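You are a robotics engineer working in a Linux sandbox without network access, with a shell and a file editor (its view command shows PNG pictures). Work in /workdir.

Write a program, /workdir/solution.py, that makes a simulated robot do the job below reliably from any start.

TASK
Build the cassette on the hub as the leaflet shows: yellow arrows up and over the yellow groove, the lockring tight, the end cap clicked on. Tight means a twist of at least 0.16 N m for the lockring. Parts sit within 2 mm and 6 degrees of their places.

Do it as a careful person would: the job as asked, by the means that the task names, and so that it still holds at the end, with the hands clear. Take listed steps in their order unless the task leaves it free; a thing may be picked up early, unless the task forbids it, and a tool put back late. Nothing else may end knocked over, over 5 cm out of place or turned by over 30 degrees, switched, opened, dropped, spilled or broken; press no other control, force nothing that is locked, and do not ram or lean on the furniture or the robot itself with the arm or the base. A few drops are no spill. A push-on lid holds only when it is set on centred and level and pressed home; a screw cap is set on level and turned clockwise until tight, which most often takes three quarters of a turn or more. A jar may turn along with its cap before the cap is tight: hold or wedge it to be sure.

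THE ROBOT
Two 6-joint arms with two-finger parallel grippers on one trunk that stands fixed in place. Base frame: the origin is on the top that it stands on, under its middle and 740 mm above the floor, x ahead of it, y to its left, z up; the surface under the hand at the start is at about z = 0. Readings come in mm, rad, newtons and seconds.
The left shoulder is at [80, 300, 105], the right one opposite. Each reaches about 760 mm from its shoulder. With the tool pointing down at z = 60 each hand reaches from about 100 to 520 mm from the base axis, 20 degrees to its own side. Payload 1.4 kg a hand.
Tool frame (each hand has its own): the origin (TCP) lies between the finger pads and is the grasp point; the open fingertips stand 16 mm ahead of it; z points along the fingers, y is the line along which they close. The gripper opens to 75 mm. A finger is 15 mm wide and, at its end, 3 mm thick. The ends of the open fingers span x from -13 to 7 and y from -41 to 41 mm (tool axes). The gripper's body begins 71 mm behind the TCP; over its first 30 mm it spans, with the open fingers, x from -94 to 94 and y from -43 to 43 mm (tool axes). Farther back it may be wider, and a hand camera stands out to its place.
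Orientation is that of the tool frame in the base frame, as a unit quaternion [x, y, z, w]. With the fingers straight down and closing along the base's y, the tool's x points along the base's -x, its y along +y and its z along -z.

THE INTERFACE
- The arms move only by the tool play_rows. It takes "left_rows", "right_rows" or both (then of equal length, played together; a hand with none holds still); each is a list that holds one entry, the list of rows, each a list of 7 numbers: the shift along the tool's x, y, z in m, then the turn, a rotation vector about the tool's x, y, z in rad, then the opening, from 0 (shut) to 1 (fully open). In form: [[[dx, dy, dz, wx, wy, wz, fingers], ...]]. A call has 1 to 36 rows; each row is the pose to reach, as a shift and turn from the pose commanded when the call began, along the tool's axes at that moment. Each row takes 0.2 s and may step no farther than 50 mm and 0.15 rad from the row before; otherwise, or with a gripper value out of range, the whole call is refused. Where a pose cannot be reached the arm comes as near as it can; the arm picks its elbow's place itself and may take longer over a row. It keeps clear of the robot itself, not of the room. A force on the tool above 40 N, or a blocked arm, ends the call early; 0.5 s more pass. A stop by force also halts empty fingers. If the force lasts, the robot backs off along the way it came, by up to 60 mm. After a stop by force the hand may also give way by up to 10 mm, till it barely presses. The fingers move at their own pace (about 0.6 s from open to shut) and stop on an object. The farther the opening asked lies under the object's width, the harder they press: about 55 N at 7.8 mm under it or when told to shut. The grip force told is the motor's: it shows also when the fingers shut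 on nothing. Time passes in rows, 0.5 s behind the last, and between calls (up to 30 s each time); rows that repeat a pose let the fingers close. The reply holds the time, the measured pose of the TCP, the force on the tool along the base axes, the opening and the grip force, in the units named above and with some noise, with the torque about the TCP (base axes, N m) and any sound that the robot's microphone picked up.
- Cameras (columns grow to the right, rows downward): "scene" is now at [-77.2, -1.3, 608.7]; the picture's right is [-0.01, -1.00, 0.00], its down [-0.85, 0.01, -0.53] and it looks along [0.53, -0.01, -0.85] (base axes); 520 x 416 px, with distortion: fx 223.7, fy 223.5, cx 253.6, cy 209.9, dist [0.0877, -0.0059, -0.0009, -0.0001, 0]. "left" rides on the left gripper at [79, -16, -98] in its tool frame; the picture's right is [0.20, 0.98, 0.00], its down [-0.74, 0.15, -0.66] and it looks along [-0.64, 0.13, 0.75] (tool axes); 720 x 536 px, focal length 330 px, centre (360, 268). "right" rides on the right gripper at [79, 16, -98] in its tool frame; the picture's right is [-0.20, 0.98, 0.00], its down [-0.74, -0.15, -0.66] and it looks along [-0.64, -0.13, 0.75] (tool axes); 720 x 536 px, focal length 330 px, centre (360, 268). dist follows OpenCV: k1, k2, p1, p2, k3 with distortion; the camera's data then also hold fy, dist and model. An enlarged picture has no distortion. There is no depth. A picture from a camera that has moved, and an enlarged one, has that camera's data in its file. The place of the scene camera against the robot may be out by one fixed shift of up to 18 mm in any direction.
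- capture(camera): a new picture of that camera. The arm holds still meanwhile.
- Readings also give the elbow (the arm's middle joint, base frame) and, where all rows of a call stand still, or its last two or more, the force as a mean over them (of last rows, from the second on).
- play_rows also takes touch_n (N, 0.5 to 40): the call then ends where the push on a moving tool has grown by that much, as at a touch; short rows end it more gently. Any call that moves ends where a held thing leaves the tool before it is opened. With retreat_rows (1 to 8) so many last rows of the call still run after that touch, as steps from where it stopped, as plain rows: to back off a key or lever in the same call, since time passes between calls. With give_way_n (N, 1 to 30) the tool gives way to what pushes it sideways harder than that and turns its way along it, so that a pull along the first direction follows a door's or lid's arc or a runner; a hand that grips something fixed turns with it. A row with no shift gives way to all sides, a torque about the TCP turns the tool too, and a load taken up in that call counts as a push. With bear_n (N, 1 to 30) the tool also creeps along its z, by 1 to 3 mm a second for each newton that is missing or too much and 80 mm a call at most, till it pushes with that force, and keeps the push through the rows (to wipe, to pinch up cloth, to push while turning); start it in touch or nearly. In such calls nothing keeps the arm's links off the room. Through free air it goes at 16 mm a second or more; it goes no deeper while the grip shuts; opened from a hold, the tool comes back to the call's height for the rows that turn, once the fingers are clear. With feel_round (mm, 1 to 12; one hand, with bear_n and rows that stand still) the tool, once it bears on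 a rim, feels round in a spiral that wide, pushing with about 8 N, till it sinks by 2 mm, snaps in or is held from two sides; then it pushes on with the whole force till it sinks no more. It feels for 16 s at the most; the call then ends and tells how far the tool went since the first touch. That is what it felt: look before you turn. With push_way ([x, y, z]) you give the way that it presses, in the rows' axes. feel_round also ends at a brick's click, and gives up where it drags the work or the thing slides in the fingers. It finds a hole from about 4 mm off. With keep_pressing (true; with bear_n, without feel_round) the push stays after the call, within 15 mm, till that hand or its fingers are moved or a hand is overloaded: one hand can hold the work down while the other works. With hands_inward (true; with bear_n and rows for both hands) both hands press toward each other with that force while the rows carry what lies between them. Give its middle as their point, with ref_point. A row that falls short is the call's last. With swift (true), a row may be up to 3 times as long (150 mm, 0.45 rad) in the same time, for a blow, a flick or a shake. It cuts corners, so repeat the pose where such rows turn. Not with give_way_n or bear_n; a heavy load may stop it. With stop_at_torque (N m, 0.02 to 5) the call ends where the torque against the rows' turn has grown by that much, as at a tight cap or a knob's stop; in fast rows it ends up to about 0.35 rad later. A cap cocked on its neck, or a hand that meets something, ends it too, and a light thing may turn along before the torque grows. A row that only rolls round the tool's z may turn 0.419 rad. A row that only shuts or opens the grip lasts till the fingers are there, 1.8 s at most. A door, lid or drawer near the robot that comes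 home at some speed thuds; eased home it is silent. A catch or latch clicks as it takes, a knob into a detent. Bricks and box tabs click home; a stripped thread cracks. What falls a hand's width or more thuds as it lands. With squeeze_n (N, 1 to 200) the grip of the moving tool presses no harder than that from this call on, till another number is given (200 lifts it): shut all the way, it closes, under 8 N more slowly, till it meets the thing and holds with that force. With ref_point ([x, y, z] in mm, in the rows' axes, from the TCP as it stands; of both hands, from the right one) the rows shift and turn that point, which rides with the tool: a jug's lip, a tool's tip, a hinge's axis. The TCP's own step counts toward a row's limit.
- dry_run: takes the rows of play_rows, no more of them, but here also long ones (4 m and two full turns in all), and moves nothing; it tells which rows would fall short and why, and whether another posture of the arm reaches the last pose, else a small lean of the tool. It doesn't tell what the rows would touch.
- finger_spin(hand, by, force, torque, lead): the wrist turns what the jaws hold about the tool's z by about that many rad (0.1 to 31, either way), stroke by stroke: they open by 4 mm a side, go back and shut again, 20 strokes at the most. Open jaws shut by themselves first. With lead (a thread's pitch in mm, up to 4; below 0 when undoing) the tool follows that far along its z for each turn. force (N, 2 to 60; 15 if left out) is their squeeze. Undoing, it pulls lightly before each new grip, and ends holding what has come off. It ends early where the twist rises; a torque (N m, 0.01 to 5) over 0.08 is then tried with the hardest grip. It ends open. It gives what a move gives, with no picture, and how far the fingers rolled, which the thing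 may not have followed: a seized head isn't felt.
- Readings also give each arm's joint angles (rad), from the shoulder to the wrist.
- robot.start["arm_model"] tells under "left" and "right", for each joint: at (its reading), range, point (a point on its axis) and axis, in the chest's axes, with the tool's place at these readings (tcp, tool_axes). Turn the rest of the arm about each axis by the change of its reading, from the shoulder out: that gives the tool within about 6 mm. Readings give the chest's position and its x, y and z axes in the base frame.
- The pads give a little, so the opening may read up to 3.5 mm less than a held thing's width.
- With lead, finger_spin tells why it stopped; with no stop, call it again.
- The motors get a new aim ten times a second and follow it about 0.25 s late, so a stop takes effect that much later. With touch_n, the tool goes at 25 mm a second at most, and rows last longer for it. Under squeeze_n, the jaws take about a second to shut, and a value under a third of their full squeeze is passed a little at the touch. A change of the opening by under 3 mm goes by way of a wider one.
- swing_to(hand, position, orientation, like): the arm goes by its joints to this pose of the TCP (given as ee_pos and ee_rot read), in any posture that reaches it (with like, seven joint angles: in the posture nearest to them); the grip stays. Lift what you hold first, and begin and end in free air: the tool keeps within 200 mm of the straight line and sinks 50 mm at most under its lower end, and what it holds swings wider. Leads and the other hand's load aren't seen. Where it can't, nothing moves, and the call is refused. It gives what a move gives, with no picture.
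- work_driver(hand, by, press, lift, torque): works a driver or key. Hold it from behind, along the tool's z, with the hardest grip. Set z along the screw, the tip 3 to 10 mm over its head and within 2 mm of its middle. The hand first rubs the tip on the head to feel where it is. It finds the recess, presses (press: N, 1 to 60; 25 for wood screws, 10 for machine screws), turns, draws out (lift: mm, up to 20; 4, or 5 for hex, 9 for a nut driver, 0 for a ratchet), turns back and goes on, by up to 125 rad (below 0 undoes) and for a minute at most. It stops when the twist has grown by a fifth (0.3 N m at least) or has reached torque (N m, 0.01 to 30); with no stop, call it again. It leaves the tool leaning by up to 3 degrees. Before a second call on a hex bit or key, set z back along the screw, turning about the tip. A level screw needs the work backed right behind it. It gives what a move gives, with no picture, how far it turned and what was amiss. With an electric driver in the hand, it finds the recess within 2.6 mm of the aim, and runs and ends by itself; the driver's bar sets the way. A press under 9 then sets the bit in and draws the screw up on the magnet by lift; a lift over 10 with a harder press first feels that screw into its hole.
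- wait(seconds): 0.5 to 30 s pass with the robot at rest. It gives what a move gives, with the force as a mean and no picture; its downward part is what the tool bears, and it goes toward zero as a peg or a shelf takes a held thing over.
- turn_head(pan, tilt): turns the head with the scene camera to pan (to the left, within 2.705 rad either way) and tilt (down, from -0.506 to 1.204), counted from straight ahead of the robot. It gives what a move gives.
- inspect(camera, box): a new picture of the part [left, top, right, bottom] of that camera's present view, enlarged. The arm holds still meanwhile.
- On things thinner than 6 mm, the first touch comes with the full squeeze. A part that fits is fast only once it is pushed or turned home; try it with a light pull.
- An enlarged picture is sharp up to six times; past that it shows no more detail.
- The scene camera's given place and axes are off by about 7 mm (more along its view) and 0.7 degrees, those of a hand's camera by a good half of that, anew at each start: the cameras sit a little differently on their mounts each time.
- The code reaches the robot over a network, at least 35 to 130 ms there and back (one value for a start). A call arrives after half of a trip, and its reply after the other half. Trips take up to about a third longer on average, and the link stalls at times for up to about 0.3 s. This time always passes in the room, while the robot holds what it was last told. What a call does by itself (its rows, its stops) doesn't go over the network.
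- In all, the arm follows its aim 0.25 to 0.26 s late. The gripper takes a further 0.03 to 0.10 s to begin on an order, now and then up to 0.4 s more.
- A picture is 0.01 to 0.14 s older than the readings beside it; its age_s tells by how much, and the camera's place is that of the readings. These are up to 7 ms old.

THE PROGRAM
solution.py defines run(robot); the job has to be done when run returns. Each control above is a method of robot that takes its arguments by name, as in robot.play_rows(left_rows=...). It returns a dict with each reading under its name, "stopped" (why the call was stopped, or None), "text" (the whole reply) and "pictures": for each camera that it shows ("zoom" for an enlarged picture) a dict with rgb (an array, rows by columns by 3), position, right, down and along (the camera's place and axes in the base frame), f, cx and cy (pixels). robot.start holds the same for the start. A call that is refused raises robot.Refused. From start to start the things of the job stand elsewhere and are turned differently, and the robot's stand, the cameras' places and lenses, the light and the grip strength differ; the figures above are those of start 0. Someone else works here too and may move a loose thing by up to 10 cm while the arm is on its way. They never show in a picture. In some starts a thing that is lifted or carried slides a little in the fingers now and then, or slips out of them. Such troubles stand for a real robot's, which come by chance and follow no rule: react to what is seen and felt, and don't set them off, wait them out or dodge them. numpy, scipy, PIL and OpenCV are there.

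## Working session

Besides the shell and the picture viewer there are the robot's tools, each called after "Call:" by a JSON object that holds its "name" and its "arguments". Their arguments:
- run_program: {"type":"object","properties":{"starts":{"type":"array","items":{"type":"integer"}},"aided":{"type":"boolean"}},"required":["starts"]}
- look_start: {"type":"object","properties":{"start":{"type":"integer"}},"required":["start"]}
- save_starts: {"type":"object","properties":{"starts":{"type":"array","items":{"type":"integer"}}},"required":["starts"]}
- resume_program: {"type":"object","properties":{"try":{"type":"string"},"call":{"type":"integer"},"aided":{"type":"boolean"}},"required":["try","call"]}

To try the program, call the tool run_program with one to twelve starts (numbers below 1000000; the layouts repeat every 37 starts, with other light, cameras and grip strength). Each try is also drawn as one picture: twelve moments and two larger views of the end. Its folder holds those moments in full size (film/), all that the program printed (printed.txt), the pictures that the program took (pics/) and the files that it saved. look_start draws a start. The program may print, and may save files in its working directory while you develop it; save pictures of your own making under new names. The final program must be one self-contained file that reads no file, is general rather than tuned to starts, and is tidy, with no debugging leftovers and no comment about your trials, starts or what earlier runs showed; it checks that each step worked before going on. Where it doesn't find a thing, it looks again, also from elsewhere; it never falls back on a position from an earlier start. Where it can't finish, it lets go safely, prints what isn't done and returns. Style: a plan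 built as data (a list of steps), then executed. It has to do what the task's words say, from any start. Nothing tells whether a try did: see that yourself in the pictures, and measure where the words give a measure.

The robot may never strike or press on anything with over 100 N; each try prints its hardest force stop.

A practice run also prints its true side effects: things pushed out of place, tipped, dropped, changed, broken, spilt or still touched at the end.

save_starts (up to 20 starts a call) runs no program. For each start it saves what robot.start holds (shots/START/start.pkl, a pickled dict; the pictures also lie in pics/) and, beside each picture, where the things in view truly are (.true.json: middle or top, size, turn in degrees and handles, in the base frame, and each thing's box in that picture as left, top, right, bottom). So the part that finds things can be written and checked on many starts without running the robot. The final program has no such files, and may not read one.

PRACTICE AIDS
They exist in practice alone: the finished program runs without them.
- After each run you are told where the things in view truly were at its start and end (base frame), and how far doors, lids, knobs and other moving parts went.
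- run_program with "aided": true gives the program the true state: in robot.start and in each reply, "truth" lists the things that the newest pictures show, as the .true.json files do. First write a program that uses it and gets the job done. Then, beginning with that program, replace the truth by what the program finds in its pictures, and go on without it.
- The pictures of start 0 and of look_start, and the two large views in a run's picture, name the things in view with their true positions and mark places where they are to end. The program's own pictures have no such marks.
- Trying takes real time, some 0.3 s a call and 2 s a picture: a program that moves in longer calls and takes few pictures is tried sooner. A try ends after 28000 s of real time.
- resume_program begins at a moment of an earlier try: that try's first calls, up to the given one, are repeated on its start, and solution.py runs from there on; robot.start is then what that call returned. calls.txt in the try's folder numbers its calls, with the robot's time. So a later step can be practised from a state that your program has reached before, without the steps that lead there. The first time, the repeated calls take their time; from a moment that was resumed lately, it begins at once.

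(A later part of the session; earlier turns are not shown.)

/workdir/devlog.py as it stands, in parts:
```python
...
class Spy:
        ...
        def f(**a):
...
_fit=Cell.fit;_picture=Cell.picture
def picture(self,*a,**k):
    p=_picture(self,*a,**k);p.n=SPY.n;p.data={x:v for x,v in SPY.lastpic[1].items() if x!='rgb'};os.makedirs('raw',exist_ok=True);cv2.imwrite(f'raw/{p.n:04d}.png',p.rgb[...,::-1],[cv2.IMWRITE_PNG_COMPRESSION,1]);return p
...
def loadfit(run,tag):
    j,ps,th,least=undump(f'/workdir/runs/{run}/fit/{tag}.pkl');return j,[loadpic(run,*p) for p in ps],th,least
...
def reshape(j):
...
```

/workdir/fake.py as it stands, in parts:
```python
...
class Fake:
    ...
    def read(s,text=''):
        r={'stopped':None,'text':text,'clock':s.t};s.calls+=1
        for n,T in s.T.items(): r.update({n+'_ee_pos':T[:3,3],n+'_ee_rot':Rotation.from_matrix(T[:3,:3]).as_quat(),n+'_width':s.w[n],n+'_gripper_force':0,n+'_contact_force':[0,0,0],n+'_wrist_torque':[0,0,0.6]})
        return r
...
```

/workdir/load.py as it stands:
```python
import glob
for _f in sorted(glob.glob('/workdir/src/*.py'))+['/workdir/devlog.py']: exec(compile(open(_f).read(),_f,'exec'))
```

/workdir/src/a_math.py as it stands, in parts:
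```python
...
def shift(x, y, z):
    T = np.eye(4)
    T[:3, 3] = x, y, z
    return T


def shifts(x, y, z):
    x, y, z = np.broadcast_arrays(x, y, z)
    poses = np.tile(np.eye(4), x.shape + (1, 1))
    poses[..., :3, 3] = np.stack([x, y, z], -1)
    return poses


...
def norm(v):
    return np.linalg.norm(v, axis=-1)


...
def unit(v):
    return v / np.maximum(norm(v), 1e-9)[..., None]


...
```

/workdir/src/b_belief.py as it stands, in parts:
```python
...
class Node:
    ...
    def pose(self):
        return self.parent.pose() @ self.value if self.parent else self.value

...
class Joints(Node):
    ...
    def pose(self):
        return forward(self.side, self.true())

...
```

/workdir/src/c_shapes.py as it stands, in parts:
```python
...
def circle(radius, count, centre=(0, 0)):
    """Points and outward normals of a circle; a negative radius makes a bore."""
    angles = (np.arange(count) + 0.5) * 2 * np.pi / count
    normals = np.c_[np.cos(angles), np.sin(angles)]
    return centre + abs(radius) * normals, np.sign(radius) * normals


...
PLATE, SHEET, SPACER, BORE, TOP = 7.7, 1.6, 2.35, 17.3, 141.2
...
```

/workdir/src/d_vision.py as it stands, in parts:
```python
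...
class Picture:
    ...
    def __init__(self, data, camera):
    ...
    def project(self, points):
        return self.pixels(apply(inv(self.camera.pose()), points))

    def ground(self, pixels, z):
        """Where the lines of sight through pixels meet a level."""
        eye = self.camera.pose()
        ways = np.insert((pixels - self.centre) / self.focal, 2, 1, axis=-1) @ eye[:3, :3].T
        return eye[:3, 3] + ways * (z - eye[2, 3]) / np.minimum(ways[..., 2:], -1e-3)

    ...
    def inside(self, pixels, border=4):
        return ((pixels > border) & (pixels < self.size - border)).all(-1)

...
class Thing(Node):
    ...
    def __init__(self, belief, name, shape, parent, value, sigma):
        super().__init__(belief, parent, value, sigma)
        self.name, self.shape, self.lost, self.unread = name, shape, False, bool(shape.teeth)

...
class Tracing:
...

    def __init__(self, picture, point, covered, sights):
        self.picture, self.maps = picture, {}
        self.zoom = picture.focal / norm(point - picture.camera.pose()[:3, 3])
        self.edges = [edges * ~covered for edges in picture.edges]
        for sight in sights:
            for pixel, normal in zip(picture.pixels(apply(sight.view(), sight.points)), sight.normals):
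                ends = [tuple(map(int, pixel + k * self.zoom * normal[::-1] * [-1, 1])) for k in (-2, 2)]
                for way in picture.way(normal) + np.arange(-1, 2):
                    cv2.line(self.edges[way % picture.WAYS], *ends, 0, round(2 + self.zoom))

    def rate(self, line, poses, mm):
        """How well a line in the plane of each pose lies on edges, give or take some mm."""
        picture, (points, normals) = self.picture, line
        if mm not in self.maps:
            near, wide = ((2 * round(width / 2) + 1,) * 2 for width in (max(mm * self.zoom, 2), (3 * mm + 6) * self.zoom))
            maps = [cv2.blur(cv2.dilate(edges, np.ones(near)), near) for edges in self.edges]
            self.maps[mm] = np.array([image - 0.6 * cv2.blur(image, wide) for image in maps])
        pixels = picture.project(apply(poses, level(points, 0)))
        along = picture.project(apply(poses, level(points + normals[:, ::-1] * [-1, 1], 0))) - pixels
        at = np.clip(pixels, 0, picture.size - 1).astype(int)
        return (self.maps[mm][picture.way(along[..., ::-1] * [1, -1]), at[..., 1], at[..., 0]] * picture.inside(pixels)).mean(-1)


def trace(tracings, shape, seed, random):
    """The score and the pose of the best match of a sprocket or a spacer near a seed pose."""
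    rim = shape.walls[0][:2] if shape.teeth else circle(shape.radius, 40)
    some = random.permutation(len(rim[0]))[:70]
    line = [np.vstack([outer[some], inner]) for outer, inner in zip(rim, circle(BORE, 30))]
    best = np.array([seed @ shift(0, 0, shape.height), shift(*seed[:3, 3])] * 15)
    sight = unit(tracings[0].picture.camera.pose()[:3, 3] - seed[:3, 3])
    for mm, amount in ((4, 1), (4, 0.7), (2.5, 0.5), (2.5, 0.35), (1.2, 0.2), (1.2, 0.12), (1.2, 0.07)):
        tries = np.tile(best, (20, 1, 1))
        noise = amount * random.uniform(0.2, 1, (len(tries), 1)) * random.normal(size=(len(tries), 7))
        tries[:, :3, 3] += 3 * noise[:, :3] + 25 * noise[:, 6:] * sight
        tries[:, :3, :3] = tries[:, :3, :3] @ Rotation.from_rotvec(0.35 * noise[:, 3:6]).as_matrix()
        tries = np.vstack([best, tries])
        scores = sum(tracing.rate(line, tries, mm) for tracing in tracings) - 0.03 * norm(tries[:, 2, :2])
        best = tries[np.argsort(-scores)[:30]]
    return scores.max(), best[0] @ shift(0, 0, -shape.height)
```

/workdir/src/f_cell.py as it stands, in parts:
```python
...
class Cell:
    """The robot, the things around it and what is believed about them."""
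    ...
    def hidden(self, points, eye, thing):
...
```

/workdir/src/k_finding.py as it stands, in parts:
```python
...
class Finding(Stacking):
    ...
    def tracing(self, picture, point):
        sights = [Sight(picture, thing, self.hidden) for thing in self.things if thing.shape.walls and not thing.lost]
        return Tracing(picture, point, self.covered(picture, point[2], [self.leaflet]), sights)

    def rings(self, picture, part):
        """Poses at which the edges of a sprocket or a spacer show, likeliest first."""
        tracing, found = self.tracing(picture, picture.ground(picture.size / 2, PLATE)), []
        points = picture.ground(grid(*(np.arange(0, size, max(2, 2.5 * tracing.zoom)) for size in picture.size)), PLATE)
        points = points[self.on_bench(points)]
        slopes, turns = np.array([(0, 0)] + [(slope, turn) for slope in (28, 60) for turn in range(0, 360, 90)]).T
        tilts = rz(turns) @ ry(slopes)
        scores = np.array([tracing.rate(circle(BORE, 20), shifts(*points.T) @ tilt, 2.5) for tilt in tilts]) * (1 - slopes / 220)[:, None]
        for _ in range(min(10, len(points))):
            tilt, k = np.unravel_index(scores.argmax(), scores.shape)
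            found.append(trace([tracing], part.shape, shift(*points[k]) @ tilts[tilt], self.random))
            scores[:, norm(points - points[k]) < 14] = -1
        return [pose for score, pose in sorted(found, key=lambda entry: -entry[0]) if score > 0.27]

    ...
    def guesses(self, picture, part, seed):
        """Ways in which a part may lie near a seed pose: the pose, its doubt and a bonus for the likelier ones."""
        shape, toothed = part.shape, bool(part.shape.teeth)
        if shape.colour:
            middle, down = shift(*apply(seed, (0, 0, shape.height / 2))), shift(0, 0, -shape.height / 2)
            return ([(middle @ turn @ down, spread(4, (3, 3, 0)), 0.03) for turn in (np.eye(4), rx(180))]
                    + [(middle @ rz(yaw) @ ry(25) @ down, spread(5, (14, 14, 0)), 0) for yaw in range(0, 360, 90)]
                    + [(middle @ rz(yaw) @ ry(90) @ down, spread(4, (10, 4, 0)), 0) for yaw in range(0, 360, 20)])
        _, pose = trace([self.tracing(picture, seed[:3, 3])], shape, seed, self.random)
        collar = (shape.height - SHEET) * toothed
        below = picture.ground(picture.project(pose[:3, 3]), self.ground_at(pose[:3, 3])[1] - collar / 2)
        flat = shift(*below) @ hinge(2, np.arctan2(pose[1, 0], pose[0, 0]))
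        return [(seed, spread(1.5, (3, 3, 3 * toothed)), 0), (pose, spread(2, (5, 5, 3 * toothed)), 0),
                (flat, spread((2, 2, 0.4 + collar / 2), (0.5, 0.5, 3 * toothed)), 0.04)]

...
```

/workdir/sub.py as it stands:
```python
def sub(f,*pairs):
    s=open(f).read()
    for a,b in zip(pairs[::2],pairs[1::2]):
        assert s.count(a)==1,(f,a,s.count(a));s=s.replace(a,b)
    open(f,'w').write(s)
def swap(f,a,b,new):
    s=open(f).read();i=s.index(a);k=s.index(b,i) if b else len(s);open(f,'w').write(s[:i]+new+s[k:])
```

Call:
{"name": "resume_program", "arguments": {"try": "025_start1", "call": 300}}

```text
start 1: the program ran to its end; ended at 920 s after 177 calls; force stops 0; side effects: none; picture: runs/026_start1/film.png
truly, at the start (base frame, mm): twenty-five tooth sprocket middle [387.0, 243.0, 61.0], turned 90.0 degrees; cassette spacer middle [256.0, -210.0, 25.0], turned -90.0 degrees; twenty-three tooth sprocket middle [388.0, 128.0, 57.0], turned 90.0 degrees; cassette spacer middle [256.0, -350.0, 25.0], turned -90.0 degrees; twenty-one tooth sprocket middle [333.0, 128.0, 53.0], turned 90.0 degrees; cassette spacer middle [328.0, -140.0, 25.0], turned -90.0 degrees; nineteen tooth sprocket middle [278.0, 243.0, 49.0], turned 90.0 degrees; cassette spacer middle [328.0, -280.0, 25.0], turned -90.0 degrees; seventeen tooth sprocket middle [333.0, 243.0, 44.0], turned 90.0 degrees; cassette spacer middle [400.0, -140.0, 25.0], turned -90.0 degrees; fifteen tooth sprocket middle [278.0, 128.0, 40.0], turned 90.0 degrees; cassette spacer middle [400.0, -280.0, 25.0], turned -90.0 degrees; fourteen tooth sprocket middle [328.0, -210.0, 25.0], turned -122.0 degrees; cassette spacer middle [400.0, -350.0, 25.0], turned -90.0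 degrees; thirteen tooth sprocket middle [256.0, -140.0, 25.0], turned -99.0 degrees; twelve tooth sprocket middle [328.0, -350.0, 26.0], turned -76.0 degrees
truly, at the end (base frame, mm): twenty-five tooth sprocket middle [348.0, -30.0, 107.0], turned -90.0 degrees; cassette spacer middle [256.0, -210.0, 25.0], turned -90.0 degrees; twenty-three tooth sprocket middle [444.0, -74.0, 5.0], turned 22.0 degrees; cassette spacer middle [256.0, -350.0, 25.0], turned -90.0 degrees; twenty-one tooth sprocket middle [320.0, 73.0, 15.0], turned 65.0 degrees; cassette spacer middle [327.0, -140.0, 25.0], turned -90.0 degrees; nineteen tooth sprocket middle [117.0, 101.0, 1.0], turned -74.0 degrees; cassette spacer middle [374.0, -93.0, 11.0], turned 145.0 degrees; seventeen tooth sprocket middle [333.0, 243.0, 44.0], turned 90.0 degrees; cassette spacer middle [366.0, -225.0, 9.0], turned 7.0 degrees; fifteen tooth sprocket middle [278.0, 128.0, 40.0], turned 90.0 degrees; cassette spacer middle [408.0, -211.0, 18.0], turned -89.0 degrees; fourteen tooth sprocket middle [371.0, -91.0, 9.0], turned 87.0 degrees; cassette spacer middle [400.0, -350.0, 25.0], turned -90.0 degrees; thirteen tooth sprocket middle [256.0, -140.0, 25.0], turned -99.0 degrees; twelve tooth sprocket middle [348.0, -30.0, 110.0], turned -89.0 degrees
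317 mount the spacer 2 is not where it was thread_on/pick_up/scoop/take/approach/spot
326 mount the spacer 2 is not where it was thread_on/pick_up/scoop/take/approach/spot
329 mount no hand reaches the spacer 2 thread_on/pick_up/scoop
329 mount no hand reaches the spacer 2 thread_on/pick_up/scoop
329 mount no hand reaches the spacer 2 thread_on/pick_up/scoop
s2 False 580.8
338 mount no hand reaches the 19-tooth sprocket thread_on/pick_up/scoop
338 mount no hand reaches the 19-tooth sprocket thread_on/pick_up/scoop
338 mount no hand reaches the 19-tooth sprocket thread_on/pick_up/scoop
338 mount no hand reaches the 19-tooth sprocket thread_on/pick_up/scoop
338 mount no hand reaches the 19-tooth sprocket thread_on/pick_up/scoop
19 False 610.2
350 mount the spacer 3 is not where it was thread_on/pick_up/scoop/take/grasp/spot
360 mount no hand reaches the spacer 3 thread_on/pick_up/scoop
360 mount no hand reaches the spacer 3 thread_on/pick_up/scoop
360 mount no hand reaches the spacer 3 thread_on/pick_up/scoop
360 mount no hand reaches the spacer 3 thread_on/pick_up/scoop
s3 False 686.0
12 True 871.4
473 mount no hand reaches the spacer 4 thread_on/pick_up/scoop
473 mount no hand reaches the spacer 4 thread_on/pick_up/scoop
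473 mount no hand reaches the spacer 4 thread_on/pick_up/scoop
473 mount no hand reaches the spacer 4 thread_on/pick_up/scoop
473 mount no hand reaches the spacer 4 thread_on/pick_up/scoop
s4 False 902.8
477 mount no hand reaches the 21-tooth sprocket thread_on/pick_up/scoop
477 mount no hand reaches the 21-tooth sprocket thread_on/pick_up/scoop
477 mount no hand reaches the 21-tooth sprocket thread_on/pick_up/scoop
477 mount no hand reaches the 21-tooth sprocket thread_on/pick_up/scoop
477 mount no hand reaches the 21-tooth sprocket thread_on/pick_up/scoop
21 False 917.3
real 629 clock 917.3
```

```bash
cd /workdir; grep -v "   play" runs/026_start1/dev.txt | cut -c1-230 | head -230
```

```text
300 CHECKPOINT
300 ===== mount s2 t 0
300 >> lies_on_hub spacer 2 t 0
300 >> find spacer 2 t 0
300 >> examine spacer 2  t 0
302 fit ['rightx1.0'] OK tray q0.64 d5.9/0.7 t0.3
302 >> identify right spacer 2  t 522.6
303 fit ['rightx6.0'] REJECTED spacer 2 q0.11 d0.0/0.0 t0.1
303 fit ['rightx6.0'] REJECTED spacer 2 q0.14 d0.0/0.0 t0.2
303 fit ['rightx6.0'] REJECTED spacer 2 q0.00 d0.0/0.0 t0.2
303 IDENT spacer 2 seed [ 349.06 -491.74   33.42] lost
303 >> identify right spacer 2  t 522.6
304 fit ['rightx6.0'] REJECTED spacer 2 q0.12 d0.0/0.0 t0.1
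304 fit ['rightx6.0'] REJECTED spacer 2 q0.13 d0.0/0.0 t0.2
304 fit ['rightx6.0'] REJECTED spacer 2 q0.01 d0.0/0.0 t0.2
304 IDENT spacer 2 seed [ 353.15 -466.31   27.22] lost
304 >> identify right spacer 2  t 522.6
305 fit ['rightx2.8'] REJECTED spacer 2 q0.04 d0.0/0.0 t0.2
305 fit ['rightx2.8'] REJECTED spacer 2 q0.11 d0.0/0.0 t0.2
305 fit ['rightx2.8'] REJECTED spacer 2 q0.05 d0.0/0.0 t0.1
305 IDENT spacer 2 seed [ 240.46 -423.63  285.01] lost
308 >> examine spacer 2  t 534.2
310 fit ['rightx1.0'] OK hub q0.52 d1.4/0.3 freehub q0.51 d0.8/0.3 tray q0.64 d1.4/0.3 rack q0.65 d1.7/0.3 t0.4
310 >> identify right spacer 2  t 541.3
311 fit ['rightx4.0'] OK spacer 2 q0.41 d0.9/0.1 t0.2
311 fit ['rightx4.0'] REJECTED spacer 2 q0.32 d0.0/0.0 t0.2
311 fit ['rightx4.0'] REJECTED spacer 2 q0.06 d0.0/0.0 t0.2
311 IDENT spacer 2 seed [319.86  61.57   4.03] lost
311 >> identify right spacer 2  t 541.3
312 fit ['rightx4.2'] REJECTED spacer 2 q0.33 d0.0/0.0 t0.2
312 fit ['rightx4.2'] REJECTED spacer 2 q0.33 d0.0/0.0 t0.2
312 fit ['rightx4.2'] REJECTED spacer 2 q0.05 d0.0/0.0 t0.2
312 IDENT spacer 2 seed [339.7   49.76  14.  ] lost
312 >> identify right spacer 2  t 541.3
313 fit ['rightx5.5'] REJECTED  t0.0
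313 fit ['rightx5.5'] REJECTED  t0.0
313 fit ['rightx5.5'] REJECTED spacer 2 q0.20 d0.0/0.0 t0.1
313 IDENT spacer 2 seed [365.17   1.52 -23.18] lost
313 >> identify right spacer 2  t 541.3
314 fit ['rightx3.7'] OK spacer 2 q0.65 d4.9/6.3 t0.2
314 fit ['rightx3.7'] OK spacer 2 q0.61 d2.7/0.9 t0.2
314 fit ['rightx3.7'] REJECTED spacer 2 q0.01 d0.0/0.0 t0.2
314 IDENT spacer 2 seed [300.17 -53.19  14.3 ] (array([303.55, -53.15,  17.53]), array([0.91, 0.01, 0.42]), 'yaw', 7, 'unread', False)
314 << lies_on_hub False
314 >> scoop spacer 2 t 541.3
314 >> take right spacer 2  t 541.3
316 fit ['rightx1.0'] OK hub q0.43 d1.7/0.4 tray q0.66 d1.4/0.4 rack q0.53 d3.0/0.4 t0.3
317 fit ['rightx4.9'] REJECTED spacer 2 q0.07 d0.0/0.0 t0.2
317 fit ['rightx4.9'] REJECTED spacer 2 q0.10 d0.0/0.0 t0.2
317 fit ['rightx4.9'] REJECTED spacer 2 q0.09 d0.0/0.0 t0.3
317 TROUBLE mount the spacer 2 is not where it was ['thread_on', 'pick_up', 'scoop', 'take', 'approach', 'spot']
317 WITHDRAW after the spacer 2 is not where it was ['perform', 'mount', 'thread_on', 'pick_up', 'scoop', 'take', 'approach', 'spot']
317 >> withdraw t 553.6
317 >> lies_on_hub spacer 2 t 553.6
317 >> find spacer 2 t 553.6
317 >> examine spacer 2  t 553.6
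319 fit ['rightx1.0'] OK hub q0.60 d1.3/0.2 tray q0.73 d1.1/0.2 t0.3
319 >> identify right spacer 2  t 560.4
320 fit ['rightx4.7'] REJECTED  t0.0
320 fit ['rightx4.7'] REJECTED  t0.0
320 fit ['rightx4.7'] REJECTED spacer 2 q0.03 d0.0/0.0 t0.1
320 IDENT spacer 2 seed [351.7 -18.7  -7.2] lost
320 >> identify right spacer 2  t 560.4
321 fit ['rightx5.6'] REJECTED spacer 2 q0.17 d0.0/0.0 t0.2
321 fit ['rightx5.6'] REJECTED spacer 2 q0.20 d0.0/0.0 t0.2
321 fit ['rightx5.6'] REJECTED spacer 2 q0.10 d0.0/0.0 t0.2
321 IDENT spacer 2 seed [415.74 -84.62  -6.02] lost
321 >> identify right spacer 2  t 560.4
322 fit ['rightx5.9'] REJECTED spacer 2 q0.23 d0.0/0.0 t0.1
322 fit ['rightx5.9'] REJECTED spacer 2 q0.26 d0.0/0.0 t0.1
322 fit ['rightx5.9'] OK spacer 2 q0.34 d2.4/1.6 t0.1
322 IDENT spacer 2 seed [403.73 -82.21 -22.68] lost
322 >> identify right spacer 2  t 560.4
323 fit ['rightx3.9'] OK spacer 2 q0.57 d1.3/2.6 t0.1
323 fit ['rightx3.9'] REJECTED spacer 2 q0.21 d0.0/0.0 t0.1
323 fit ['rightx3.9'] REJECTED spacer 2 q0.01 d0.0/0.0 t0.1
323 IDENT spacer 2 seed [303.57 -53.17  17.54] (array([303.18, -54.01,  16.69]), array([0.92, 0.01, 0.38]), 'yaw', 7, 'unread', np.False_)
323 << lies_on_hub False
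323 >> scoop spacer 2 t 560.4
323 >> take right spacer 2  t 560.4
325 fit ['rightx1.0'] OK hub q0.42 d2.1/0.4 tray q0.66 d1.9/0.4 rack q0.52 d3.3/0.4 t0.4
326 fit ['rightx4.8'] REJECTED spacer 2 q0.07 d0.0/0.0 t0.2
326 fit ['rightx4.8'] REJECTED spacer 2 q0.09 d0.0/0.0 t0.2
326 fit ['rightx4.8'] REJECTED spacer 2 q0.06 d0.0/0.0 t0.2
326 TROUBLE mount the spacer 2 is not where it was ['thread_on', 'pick_up', 'scoop', 'take', 'approach', 'spot']
326 WITHDRAW after the spacer 2 is not where it was ['perform', 'mount', 'thread_on', 'pick_up', 'scoop', 'take', 'approach', 'spot']
326 >> withdraw t 572.7
326 >> lies_on_hub spacer 2 t 572.7
326 >> find spacer 2 t 572.7
326 >> examine spacer 2  t 572.7
328 fit ['rightx1.0'] OK hub q0.57 d1.9/0.5 freehub q0.71 d1.9/0.5 rack q0.72 d3.6/0.5 t0.4
328 >> identify right spacer 2  t 580.8
329 fit ['rightx4.9'] OK spacer 2 q0.58 d2.6/0.9 t0.2
329 fit ['rightx4.9'] REJECTED spacer 2 q0.21 d0.0/0.0 t0.2
329 fit ['rightx4.9'] REJECTED spacer 2 q0.03 d0.0/0.0 t0.2
329 IDENT spacer 2 seed [311.97   5.32  -8.24] (array([314.13,   5.27,  -7.19]), array([0.91, 0.01, 0.42]), 'yaw', 19, 'unread', False)
329 << lies_on_hub False
329 >> scoop spacer 2 t 580.8
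329 TROUBLE mount no hand reaches the spacer 2 ['thread_on', 'pick_up', 'scoop']
329 WITHDRAW after no hand reaches the spacer 2 ['perform', 'mount', 'thread_on', 'pick_up', 'scoop']
329 >> withdraw t 580.8
329 >> lies_on_hub spacer 2 t 580.8
329 << lies_on_hub False
329 >> scoop spacer 2 t 580.8
329 TROUBLE mount no hand reaches the spacer 2 ['thread_on', 'pick_up', 'scoop']
329 WITHDRAW after no hand reaches the spacer 2 ['perform', 'mount', 'thread_on', 'pick_up', 'scoop']
329 >> withdraw t 580.8
329 >> lies_on_hub spacer 2 t 580.8
329 << lies_on_hub False
329 >> scoop spacer 2 t 580.8
329 TROUBLE mount no hand reaches the spacer 2 ['thread_on', 'pick_up', 'scoop']
329 WITHDRAW after no hand reaches the spacer 2 ['perform', 'mount', 'thread_on', 'pick_up', 'scoop']
329 >> withdraw t 580.8
329 CHECKPOINT
329 ===== mount 19 t 580.8
329 >> lies_on_hub 19-tooth sprocket t 580.8
329 >> find 19-tooth sprocket t 580.8
329 >> examine 19-tooth sprocket  t 580.8
331 fit ['leftx1.0'] OK  t0.0
331 >> identify left 19-tooth sprocket  t 589.8
332 fit ['leftx2.2'] REJECTED 19-tooth  q0.08 d0.0/0.0 t0.2
332 fit ['leftx2.2'] REJECTED 19-tooth  q0.10 d0.0/0.0 t0.2
332 fit ['leftx2.2'] REJECTED 19-tooth  q0.03 d0.0/0.0 t0.1
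332 IDENT 19-tooth sprocket seed [258.27 437.62 268.22] lost
335 >> examine 19-tooth sprocket  t 601.9
337 fit ['leftx1.0'] OK rack q0.67 d2.4/0.5 t0.3
337 >> identify left 19-tooth sprocket  t 610.2
338 fit ['leftx2.6'] OK 19-tooth  q0.59 d3.0/1.0 t0.2
338 fit ['leftx2.6'] REJECTED 19-tooth  q0.32 d0.0/0.0 t0.2
338 fit ['leftx2.6'] REJECTED 19-tooth  q0.04 d0.0/0.0 t0.3
338 >> read_arrow  19-tooth sprocket t 610.2
338 fit ['leftx2.6'] OK 19-tooth  q0.50 d0.1/0.2 t0.1
338 << read_arrow False
338 IDENT 19-tooth sprocket seed [273.02 262.19 -33.98] (array([270.64, 262.15, -33.46]), array([-0.99, -0.01,  0.17]), 'yaw', 146, 'unread', True)
338 << lies_on_hub False
338 >> scoop 19-tooth sprocket t 610.2
338 TROUBLE mount no hand reaches the 19-tooth sprocket ['thread_on', 'pick_up', 'scoop']
338 WITHDRAW after no hand reaches the 19-tooth sprocket ['perform', 'mount', 'thread_on', 'pick_up', 'scoop']
338 >> withdraw t 610.2
338 >> lies_on_hub 19-tooth sprocket t 610.2
338 << lies_on_hub False
338 >> scoop 19-tooth sprocket t 610.2
338 TROUBLE mount no hand reaches the 19-tooth sprocket ['thread_on', 'pick_up', 'scoop']
338 WITHDRAW after no hand reaches the 19-tooth sprocket ['perform', 'mount', 'thread_on', 'pick_up', 'scoop']
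338 >> withdraw t 610.2
338 >> lies_on_hub 19-tooth sprocket t 610.2
338 << lies_on_hub False
338 >> scoop 19-tooth sprocket t 610.2
338 TROUBLE mount no hand reaches the 19-tooth sprocket ['thread_on', 'pick_up', 'scoop']
338 WITHDRAW after no hand reaches the 19-tooth sprocket ['perform', 'mount', 'thread_on', 'pick_up', 'scoop']
338 >> withdraw t 610.2
338 >> lies_on_hub 19-tooth sprocket t 610.2
338 << lies_on_hub False
338 >> scoop 19-tooth sprocket t 610.2
338 TROUBLE mount no hand reaches the 19-tooth sprocket ['thread_on', 'pick_up', 'scoop']
338 WITHDRAW after no hand reaches the 19-tooth sprocket ['perform', 'mount', 'thread_on', 'pick_up', 'scoop']
338 >> withdraw t 610.2
338 >> lies_on_hub 19-tooth sprocket t 610.2
338 << lies_on_hub False
338 >> scoop 19-tooth sprocket t 610.2
338 TROUBLE mount no hand reaches the 19-tooth sprocket ['thread_on', 'pick_up', 'scoop']
338 WITHDRAW after no hand reaches the 19-tooth sprocket ['perform', 'mount', 'thread_on', 'pick_up', 'scoop']
338 >> withdraw t 610.2
338 CHECKPOINT
338 ===== mount s3 t 610.2
338 >> lies_on_hub spacer 3 t 610.2
338 >> find spacer 3 t 610.2
338 >> examine spacer 3  t 610.2
340 fit ['rightx1.0'] OK hub q0.59 d5.5/0.7 tray q0.64 d5.0/0.7 t0.2
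340 >> identify right spacer 3  t 620.8
341 fit ['rightx3.4'] REJECTED spacer 3 q0.06 d0.0/0.0 t0.1
341 fit ['rightx3.4'] REJECTED spacer 3 q0.08 d0.0/0.0 t0.1
341 fit ['rightx3.4'] REJECTED spacer 3 q0.01 d0.0/0.0 t0.1
341 IDENT spacer 3 seed [ 240.16 -422.98  284.24] lost
344 >> examine spacer 3  t 634.6
346 fit ['rightx1.0'] OK hub q0.58 d1.3/0.3 tray q0.79 d0.6/0.3 rack q0.55 d2.6/0.3 t0.5
346 >> identify right spacer 3  t 646.6
347 fit ['rightx4.7'] OK spacer 3 q0.48 d0.2/0.5 t0.4
347 fit ['rightx4.7'] OK spacer 3 q0.48 d0.5/0.2 t0.3
347 fit ['rightx4.7'] REJECTED spacer 3 q0.08 d0.0/0.0 t0.2
347 IDENT spacer 3 seed [291.91  62.82   3.8 ] (array([291.95,  62.7 ,   3.61]), array([-0.  ,  0.66,  0.75]), 'yaw', 25, 'unread', False)
347 << lies_on_hub False
347 >> scoop spacer 3 t 646.6
347 >> take left spacer 3  t 646.6
349 fit ['leftx1.0'] OK hub q0.43 d2.5/0.5 freehub q0.42 d1.9/0.5 tray q0.53 d3.9/0.5 rack q0.67 d1.7/0.5 t0.6
350 fit ['leftx3.8'] REJECTED spacer 3 q0.05 d0.0/0.0 t0.2
350 fit ['leftx3.8'] REJECTED spacer 3 q0.09 d0.0/0.0 t0.2
350 fit ['leftx3.8'] REJECTED spacer 3 q0.08 d0.0/0.0 t0.3
350 TROUBLE mount the spacer 3 is not where it was ['thread_on', 'pick_up', 'scoop', 'take', 'grasp', 'spot']
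350 WITHDRAW after the spacer 3 is not where it was ['perform', 'mount', 'thread_on', 'pick_up', 'scoop', 'take', 'grasp', 'spot']
350 >> withdraw t 655.2
350 >> lies_on_hub spacer 3 t 655.2
350 >> find spacer 3 t 655.2
350 >> examine spacer 3  t 655.2
352 fit ['leftx1.0'] OK hub q0.45 d2.5/0.4 freehub q0.47 d2.5/0.4 tray q0.51 d3.7/0.4 rack q0.66 d1.5/0.4 t0.6
352 >> identify left spacer 3  t 658.9
353 fit ['leftx3.6'] REJECTED spacer 3 q0.09 d0.0/0.0 t0.5
353 fit ['leftx3.6'] REJECTED spacer 3 q0.22 d0.0/0.0 t0.2
353 fit ['leftx3.6'] REJECTED spacer 3 q0.08 d0.0/0.0 t0.2
353 IDENT spacer 3 seed [291.95  62.7    3.61] lost
356 >> examine spacer 3  t 674.5
358 fit ['rightx1.0'] OK hub q0.45 d0.9/0.7 tray q0.72 d2.3/0.7 rack q0.60 d3.2/0.7 t0.4
358 >> identify right spacer 3  t 686.0
359 fit ['rightx5.0'] REJECTED spacer 3 q0.25 d0.0/0.0 t0.2
359 fit ['rightx5.0'] OK spacer 3 q0.41 d0.8/0.4 t0.2
359 fit ['rightx5.0'] REJECTED spacer 3 q0.10 d0.0/0.0 t0.2
359 IDENT spacer 3 seed [359.83  46.2   14.09] lost
359 >> identify right spacer 3  t 686.0
360 fit ['rightx4.0'] OK spacer 3 q0.53 d2.4/6.2 t0.2
360 fit ['rightx4.0'] OK spacer 3 q0.51 d3.7/1.0 t0.3
360 fit ['rightx4.0'] REJECTED spacer 3 q0.04 d0.0/0.0 t0.3
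360 IDENT spacer 3 seed [312.   -55.86  -5.34] (array([313.5 , -55.17,  -3.78]), array([0.9 , 0.01, 0.43]), 'yaw', -1, 'unread', False)
360 << lies_on_hub False
360 >> scoop spacer 3 t 686.0
360 TROUBLE mount no hand reaches the spacer 3 ['thread_on', 'pick_up', 'scoop']
360 WITHDRAW after no hand reaches the spacer 3 ['perform', 'mount', 'thread_on', 'pick_up', 'scoop']
360 >> withdraw t 686.0
360 >> lies_on_hub spacer 3 t 686.0
360 << lies_on_hub False
360 >> scoop spacer 3 t 686.0
360 TROUBLE mount no hand reaches the spacer 3 ['thread_on', 'pick_up', 'scoop']
360 WITHDRAW after no hand reaches the spacer 3 ['perform', 'mount', 'thread_on', 'pick_up', 'scoop']
360 >> withdraw t 686.0
360 >> lies_on_hub spacer 3 t 686.0
360 << lies_on_hub False
360 >> scoop spacer 3 t 686.0
360 TROUBLE mount no hand reaches the spacer 3 ['thread_on', 'pick_up', 'scoop']
360 WITHDRAW after no hand reaches the spacer 3 ['perform', 'mount', 'thread_on', 'pick_up', 'scoop']
360 >> withdraw t 686.0
360 >> lies_on_hub spacer 3 t 686.0
```

```bash
cd /workdir; grep -v "   play" runs/026_start1/dev.txt | awk '$1>=360' | grep -E "IDENT|>>|<<|TROUBLE|WATCH|text|STOP" | grep -v -E "lies_on|withdraw|WITHDRAW" | cut -c1-200 | uniq | head -90; cat mont.py; cd runs/026_start1/fit; python /workdir/mont.py /tmp/m.png 4 0.55 0310.jpg 0314.jpg 0317.jpg 0329.jpg 0338.jpg 0347.jpg 0350.jpg 0360.jpg 0311.jpg 0359b.jpg 0477.jpg 0473.jpg
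```

```text
360 IDENT spacer 3 seed [312.   -55.86  -5.34] (array([313.5 , -55.17,  -3.78]), array([0.9 , 0.01, 0.43]), 'yaw', -1, 'unread', False)
360 >> scoop spacer 3 t 686.0
360 TROUBLE mount no hand reaches the spacer 3 ['thread_on', 'pick_up', 'scoop']
360 >> scoop spacer 3 t 686.0
360 TROUBLE mount no hand reaches the spacer 3 ['thread_on', 'pick_up', 'scoop']
360 >> scoop spacer 3 t 686.0
360 TROUBLE mount no hand reaches the spacer 3 ['thread_on', 'pick_up', 'scoop']
360 >> scoop spacer 3 t 686.0
360 TROUBLE mount no hand reaches the spacer 3 ['thread_on', 'pick_up', 'scoop']
360 >> find 12-tooth sprocket t 686.0
360 >> examine 12-tooth sprocket  t 686.0
362 >> identify right 12-tooth sprocket  t 697.8
363 IDENT 12-tooth sprocket seed [ 241.49 -423.94  283.24] lost
366 >> examine 12-tooth sprocket  t 710.0
368 >> identify right 12-tooth sprocket  t 719.6
369 >> read_arrow  12-tooth sprocket t 719.6
369 << read_arrow True
369 IDENT 12-tooth sprocket seed [269.94  20.01   1.74] (array([270.27,  20.06,   1.78]), array([0., 0., 1.]), 'yaw', 63, 'unread', False)
369 >> scoop 12-tooth sprocket t 719.6
369 >> take left 12-tooth sprocket  t 719.6
383 >> pass_on 12-tooth sprocket t 748.8
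383 >> hand_over 12-tooth sprocket    t 748.8
398 >> hand_over 12-tooth sprocket    t 772.2
414 >> hand_over 12-tooth sprocket    t 799.5
433 >> hand_over 12-tooth sprocket    t 829.8
448 >> bring left 12-tooth sprocket t 847.6
454 WATCH 12-tooth sprocket [-0.04 -0.98 22.72 -0.93 -0.57 -0.45] -> [ 2.35 -1.78 24.45 -1.29 -0.86  0.72] dG [ 1.62 -0.53  1.13 -0.32 -0.29  1.08]
454 >> thread left 12-tooth sprocket t 858.8
457 WATCH 12-tooth sprocket [-0.35 -0.26  6.26  0.15  0.31  0.33] -> [ 1.   -0.    5.31 -0.07  0.22  0.04] dG [-0.   -0.02  0.01 -0.06  0.1  -0.06]
460 WATCH 12-tooth sprocket [ 1.63  1.07 -4.91  0.19 -0.23 -0.72] -> [ 0.08  0.26 -4.35  0.31  0.15 -0.49] dG [-0.13 -0.03 -0.17  0.11  0.17 -0.  ]
460 >> let_down left 12-tooth sprocket t 865.1
463 >> seated 12-tooth sprocket right  t 871.4
464 << seated True
464 >> find spacer 4 t 871.4
464 >> examine spacer 4  t 871.4
466 >> identify right spacer 4  t 877.9
467 IDENT spacer 4 seed [ 240.58 -423.43  285.02] lost
470 >> examine spacer 4  t 892.7
472 >> identify left spacer 4  t 902.8
473 IDENT spacer 4 seed [267.67 132.34 -26.88] (array([267.72, 132.43, -26.86]), array([-0.86, -0.01,  0.51]), 'yaw', -172, 'unread', False)
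473 >> scoop spacer 4 t 902.8
473 TROUBLE mount no hand reaches the spacer 4 ['thread_on', 'pick_up', 'scoop']
473 >> scoop spacer 4 t 902.8
473 TROUBLE mount no hand reaches the spacer 4 ['thread_on', 'pick_up', 'scoop']
473 >> scoop spacer 4 t 902.8
473 TROUBLE mount no hand reaches the spacer 4 ['thread_on', 'pick_up', 'scoop']
473 >> scoop spacer 4 t 902.8
473 TROUBLE mount no hand reaches the spacer 4 ['thread_on', 'pick_up', 'scoop']
473 >> scoop spacer 4 t 902.8
473 TROUBLE mount no hand reaches the spacer 4 ['thread_on', 'pick_up', 'scoop']
473 >> find 21-tooth sprocket t 902.8
473 >> examine 21-tooth sprocket  t 902.8
476 >> identify left 21-tooth sprocket  t 917.3
477 >> read_arrow  21-tooth sprocket t 917.3
477 << read_arrow False
477 IDENT 21-tooth sprocket seed [287.32 370.3   -9.79] (array([287.37, 372.05,  -9.89]), array([ 0.01, -1.  , -0.06]), 'yaw', 26, 'unread', True)
477 >> scoop 21-tooth sprocket t 917.3
477 TROUBLE mount no hand reaches the 21-tooth sprocket ['thread_on', 'pick_up', 'scoop']
477 >> scoop 21-tooth sprocket t 917.3
477 TROUBLE mount no hand reaches the 21-tooth sprocket ['thread_on', 'pick_up', 'scoop']
477 >> scoop 21-tooth sprocket t 917.3
477 TROUBLE mount no hand reaches the 21-tooth sprocket ['thread_on', 'pick_up', 'scoop']
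477 >> scoop 21-tooth sprocket t 917.3
477 TROUBLE mount no hand reaches the 21-tooth sprocket ['thread_on', 'pick_up', 'scoop']
477 >> scoop 21-tooth sprocket t 917.3
477 TROUBLE mount no hand reaches the 21-tooth sprocket ['thread_on', 'pick_up', 'scoop']
import sys,numpy as np
from PIL import Image
# usage: mont.py out cols scale files...
out=sys.argv[1];cols=int(sys.argv[2]);sc=float(sys.argv[3]);fs=sys.argv[4:]
ims=[Image.open(f).convert('RGB') for f in fs]
ims=[i.resize((int(i.width*sc),int(i.height*sc)),Image.LANCZOS) for i in ims]
w=max(i.width for i in ims);h=max(i.height for i in ims)
rows=(len(ims)+cols-1)//cols
M=Image.new('RGB',(w*cols,h*rows))
for k,i in enumerate(ims): M.paste(i,((k%cols)*w,(k//cols)*h))
M.save(out)
```

View /tmp/m.png

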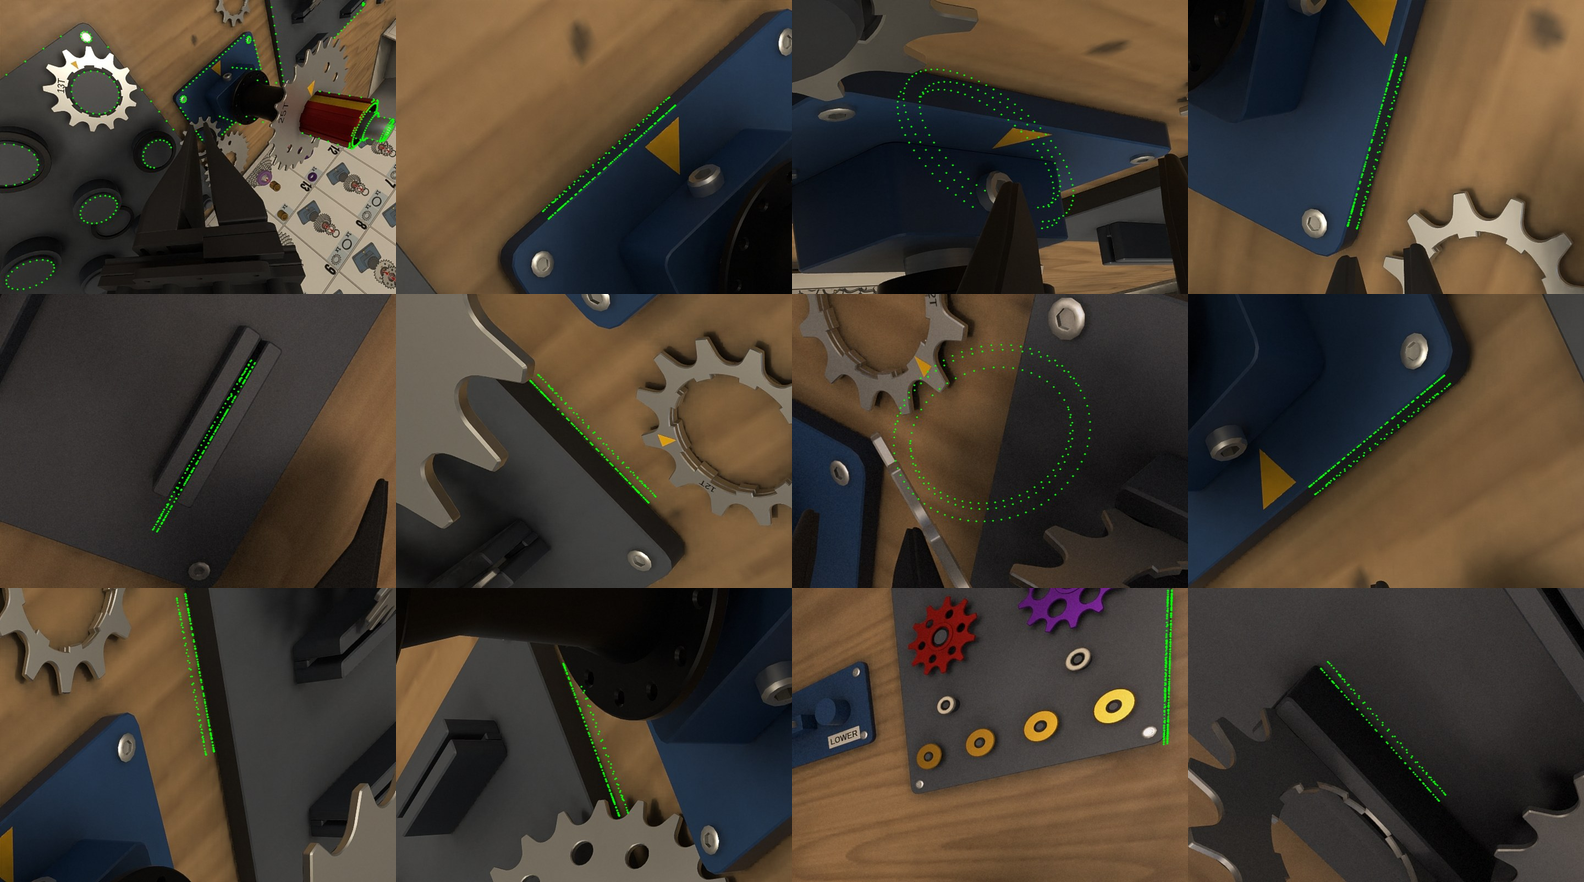

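```bash
cd /workdir; python - <<'EOF'
exec(open('sub.py').read())
sub('src/d_vision.py','''    def __init__(self, picture, point, covered, sights):
        self.picture, self.maps = picture, {}
''','''    def __init__(self, picture, point, covered, sights, floor):
        self.picture, self.maps, self.floor = picture, {}, floor
''','''    def rate(self, line, poses, mm):''','''    def plausible(self, shape, poses):
        """Whether poses show the part's face and let it rest on the bench or on something low."""
        normals, middles = poses[..., :3, 2], poses[..., :3, 3]
        facing = np.abs((normals * unit(self.picture.camera.pose()[:3, 3] - middles)).sum(-1))
        lowest = middles[..., 2] - shape.radius * norm(normals[..., :2]) - self.floor
        return (facing > 0.45) & (lowest > -8) & (lowest < 40)

    def rate(self, line, poses, mm):''',
'def trace(tracings, shape, seed, random):','def trace(tracing, shape, seed, random):',
'sight = unit(tracings[0].picture','sight = unit(tracing.picture',
'''        scores = sum(tracing.rate(line, tries, mm) for tracing in tracings) - 0.03 * norm(tries[:, 2, :2])''',
'''        scores = tracing.rate(line, tries, mm) * tracing.plausible(shape, tries) - 0.06 * norm(tries[:, 2, :2])''')
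sub('src/k_finding.py','[self.leaflet]), sights)','[self.leaflet]), sights, self.table.pose()[2, 3])','trace([tracing], part','trace(tracing, part','trace([self.tracing(picture, seed[:3, 3])], shape','trace(self.tracing(picture, seed[:3, 3]), shape',
'''        scores = np.array([tracing.rate(circle(BORE, 20), shifts(*points.T) @ tilt, 2.5) for tilt in tilts]) * (1 - slopes / 220)[:, None]
''','''        poses = shifts(*points.T) @ tilts[:, None]
        sights = unit(picture.camera.pose()[:3, 3] - points)
        scores = np.array([tracing.rate(circle(BORE, 20), some, 2.5) for some in poses])
        scores *= (1 - slopes / 220)[:, None] * (tilts[:, :3, 2] @ sights.T > 0.45)
''','''            found.append(trace(tracing, part.shape, shift(*points[k]) @ tilts[tilt], self.random))''',
'''            raised = sights[k] / sights[k, 2] * part.shape.radius * np.sin(np.radians(slopes[tilt]))
            found.append(trace(tracing, part.shape, shift(*raised) @ poses[tilt, k], self.random))''',
'return [pose for score, pose in sorted(found, key=lambda entry: -entry[0]) if score > 0.27]','self.dbg = sorted(found, key=lambda entry: -entry[0])\n        return [pose for score, pose in sorted(found, key=lambda entry: -entry[0]) if score > 0.27]')
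EOF
ls runs/025_start1/fit | grep pkl | tail -20 | tr '\n' ' '; cat > t7.py <<'EOF'
exec(open('load.py').read())
LOGF=open('/tmp/t7.txt','w');Cell.fit=_fit
TR={'s':[(374,-93,11),(366,-225,9),(408,-211,18),(327,-140,25),(256,-210,25)],'23':[(444,-74,5)],'21':[(301,130,53)],'19':[(117,101,1)],'12':[(269,24,2)],'14':[(371,-91,9)],'11':[(292,-324,9)],'15':[(278,128,40)]}
def load(run,tag):
    j,pics,th,least=loadfit(run,tag);j.__class__=Job
    for t in j.things: t.lost=getattr(t,'lost',False)
    reshape(j);_fit(j,pics,j.fixtures);return j,pics[0]
if __name__=='__main__':
  tags=sorted(f[:-4] for f in os.listdir('runs/025_start1/fit') if f.endswith('pkl') and f>'0278')
  for tag in [tags[int(k)] for k in sys.argv[1].split(',')]:
    j,p=load('025_start1',tag);print(tag,p.camera.name,p.ground(p.size/2,0).round())
    for key in sys.argv[2:]:
        t=time.time();j.rings(p,j.parts[key]);tr=np.array(TR[key[0] if key[0]=='s' else key],float)
        vis=p.inside(p.project(tr),20)&~j.hidden(tr,p.camera.pose()[:3,3],None or j.parts[key])
        def lab(T):
            d=norm(p.project(tr)-p.project(T[:3,3])).min()*norm(T[:3,3]-p.camera.pose()[:3,3])/p.focal;return '*' if d<8 else ''
        print('  ',key,'visible',vis.sum(),' '.join('%s%.2f(%d,%d,%d;%d)'%(lab(T),s,*T[:3,3],np.degrees(np.arccos(abs(T[2,2])))) for s,T in j.dbg[:5]),'t%.0f'%(time.time()-t))
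EOF
python t7.py 0,1,2,11,12,13,14 s2 19 21 23 14 11
```

```text
0250.pkl 0252.pkl 0263.pkl 0264.pkl 0266.pkl 0279.pkl 0280.pkl 0281.pkl 0282.pkl 0283.pkl 0284.pkl 0285.pkl 0286.pkl 0287.pkl 0288.pkl 0289.pkl 0291.pkl 0293.pkl 0295.pkl 0297.pkl 0279 scene [355. -29.   0.]
   s2 visible 3 *0.46(425,-214,4;22) *0.39(365,-89,23;8) 0.38(275,25,-2;11) *0.35(376,-227,0;8) 0.32(337,-15,3;29) t6
   19 visible 0 0.27(375,-87,10;16) 0.23(263,23,14;28) 0.23(329,137,16;27) 0.22(303,128,15;6) 0.18(286,5,23;30) t5
   21 visible 1 0.22(374,-85,12;19) 0.21(269,23,10;11) *0.21(319,137,26;29) 0.19(311,138,2;1) 0.17(272,7,45;31) t4
   23 visible 0 0.21(270,24,5;0) 0.20(327,138,19;29) 0.20(304,137,15;11) 0.19(264,5,59;29) 0.19(261,111,50;39) t4
   14 visible 1 *0.43(378,-90,5;3) 0.38(266,24,15;17) 0.30(271,125,55;33) 0.26(330,140,11;30) 0.21(328,116,12;28) t4
   11 visible 0 0.46(254,24,37;7) 0.31(369,-88,8;2) 0.30(331,115,6;27) 0.28(423,-216,1;22) 0.26(338,144,-5;8) t5
0280 scene [ 357. -348.    0.]
   s2 visible 3 *0.46(421,-212,8;21) 0.43(310,-321,-2;5) *0.39(375,-91,10;8) *0.35(363,-219,17;9) 0.28(436,-117,43;23) t6
   19 visible 0 0.27(381,-88,5;16) 0.20(476,-120,8;19) 0.18(304,-313,8;10) 0.17(453,-125,24;6) 0.17(428,-85,52;18) t5
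   21 visible 0 0.23(376,-87,10;21) 0.19(297,-310,21;3) 0.17(449,-88,28;19) 0.17(443,-124,36;9) 0.17(477,-120,8;19) t7
   23 visible 0 0.21(370,-87,15;26) 0.18(467,-130,7;16) 0.18(296,-308,19;1) 0.17(369,-222,12;5) 0.17(406,-204,29;17) t8
   14 visible 1 *0.42(366,-87,23;2) 0.31(309,-316,3;16) 0.24(471,-117,15;22) 0.23(431,-82,49;19) 0.21(425,-213,4;21) t7
   11 visible 1 0.47(304,-315,4;0) 0.32(363,-86,15;3) 0.27(421,-212,7;22) 0.25(474,-88,8;23) 0.25(475,-120,6;21) t7
0281 scene [352. 211.   0.]
   s2 visible 0 0.40(275,24,-2;11) *0.38(384,-90,-3;9) 0.36(121,99,0;17) 0.31(296,130,21;23) 0.31(337,-15,5;28) t5
   19 visible 0 *0.48(122,101,-1;1) 0.25(377,-87,9;14) 0.24(312,135,33;29) 0.22(305,127,16;4) 0.22(262,24,22;4) t5
   21 visible 1 0.36(117,98,14;16) *0.24(324,138,19;28) 0.22(274,23,1;1) 0.22(377,-87,10;18) 0.20(311,139,2;10) t4
   23 visible 0 0.25(115,98,16;23) 0.21(272,25,4;2) 0.21(275,9,36;18) 0.21(310,139,21;27) 0.20(307,138,11;11) t4
   14 visible 0 0.38(273,25,1;15) *0.33(380,-89,4;3) 0.28(314,133,29;18) 0.27(289,132,28;31) 0.25(120,100,5;0) t4
   11 visible 0 0.46(265,27,13;9) 0.31(372,-84,7;6) 0.28(307,130,1;19) 0.27(329,142,0;11) 0.25(115,99,15;14) t6
0291 right [ 289. -390.    0.]
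   s2 visible 1 0.41(303,-316,-2;12) *0.40(371,-224,10;1) *0.35(262,-210,32;8) 0.17(337,-207,7;1) 0.16(105,-225,22;27) t6
   19 visible 0 0.18(302,-311,18;8) 0.17(372,-223,7;1) 0.16(261,-208,21;0) 0.14(337,-206,8;0) 0.11(337,-281,7;1) t4
   21 visible 0 0.19(304,-315,7;4) 0.17(375,-223,-1;2) 0.15(260,-207,16;0) 0.14(337,-206,8;0) 0.10(336,-320,5;0) t4
   23 visible 0 0.19(303,-317,-3;0) 0.17(375,-223,-1;3) 0.15(261,-207,16;2) 0.14(337,-206,5;0) 0.11(330,-307,47;8) t5
   14 visible 0 0.32(301,-315,8;22) 0.20(376,-223,-3;4) 0.16(337,-206,5;3) 0.15(260,-207,5;1) 0.11(337,-281,7;0) t5
   11 visible 1 0.57(302,-314,5;0) 0.23(376,-223,-7;0) 0.17(260,-206,5;1) 0.16(337,-206,4;3) 0.14(337,-324,-5;1) t5
0293 right [ 257. -185.    0.]
   s2 visible 3 *0.43(420,-212,10;21) *0.43(377,-88,8;5) 0.27(445,-121,33;22) 0.25(349,-23,13;33) 0.24(428,-6,24;73) t4
   19 visible 0 0.28(375,-87,13;19) 0.20(433,-71,20;10) 0.19(439,-123,38;10) 0.15(424,-224,0;7) 0.15(341,-26,29;30) t4
   21 visible 0 0.28(436,-71,18;3) 0.22(374,-87,13;2) 0.17(459,-128,17;9) 0.17(423,-143,0;1) 0.14(420,-219,7;14) t4
   23 visible 0 *0.38(446,-70,6;4) 0.21(367,-90,29;11) 0.19(419,-142,2;3) 0.17(453,-127,20;8) 0.16(422,-214,8;14) t4
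   14 visible 1 *0.48(373,-89,13;2) 0.21(413,-212,14;20) 0.20(268,25,2;13) 0.18(445,-72,10;3) 0.16(352,-22,11;27) t4
   11 visible 0 0.34(355,-91,42;16) 0.28(273,21,0;9) 0.26(420,-215,3;20) 0.20(453,-126,20;3) 0.19(289,-6,10;25) t4
0295 left [388. 315.   0.]
   s2 visible 0 0.25(387,234,16;39) 0.24(392,136,7;38) 0.23(321,144,43;50) 0.22(309,121,8;42) 0.22(271,367,12;28) t3
   19 visible 0 0.19(303,130,52;34) 0.12(401,136,24;32) 0.11(268,355,29;30) 0.11(385,142,22;39) 0.10(331,137,-4;2) t3
   21 visible 0 *0.27(305,129,41;38) 0.12(296,159,33;2) 0.11(329,139,0;1) 0.11(399,142,28;31) 0.10(398,123,29;31) t3
   23 visible 0 0.23(306,126,30;38) 0.11(297,149,9;9) 0.11(385,141,25;36) 0.10(405,140,18;31) 0.10(329,139,2;10) t3
   14 visible 0 0.18(328,139,19;47) 0.15(388,132,16;40) 0.14(407,121,11;24) 0.14(271,371,12;29) 0.13(297,150,30;7) t3
   11 visible 0 0.22(326,138,11;49) 0.21(387,139,15;38) 0.20(390,234,10;40) 0.17(301,153,-6;2) 0.16(268,367,12;28) t3
0297 left [298. 147.   0.]
   s2 visible 0 0.38(274,26,-1;16) 0.28(118,101,-1;16) 0.26(334,-16,5;32) 0.25(293,8,11;38) 0.23(375,-88,2;21) t3
   19 visible 1 *0.62(120,101,2;1) 0.19(271,26,6;1) 0.18(366,-68,26;14) 0.15(362,-48,9;14) 0.15(293,-4,1;1) t3
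   21 visible 0 0.37(120,101,7;17) 0.20(274,24,0;2) 0.16(292,-3,1;7) 0.15(337,-48,-5;1) 0.15(357,-44,17;24) t3
   23 visible 0 0.23(122,100,20;27) 0.19(271,26,8;8) 0.16(361,-46,11;9) 0.16(292,-2,3;8) 0.16(322,-13,28;31) t3
   14 visible 1 0.39(271,25,6;19) 0.27(120,101,4;4) *0.26(375,-89,9;2) 0.17(325,-43,15;2) 0.17(291,12,14;39) t3
   11 visible 0 0.48(268,28,9;8) 0.29(355,-78,23;4) 0.26(119,103,-6;3) 0.21(294,8,7;34) 0.18(347,-40,26;22) t4
```

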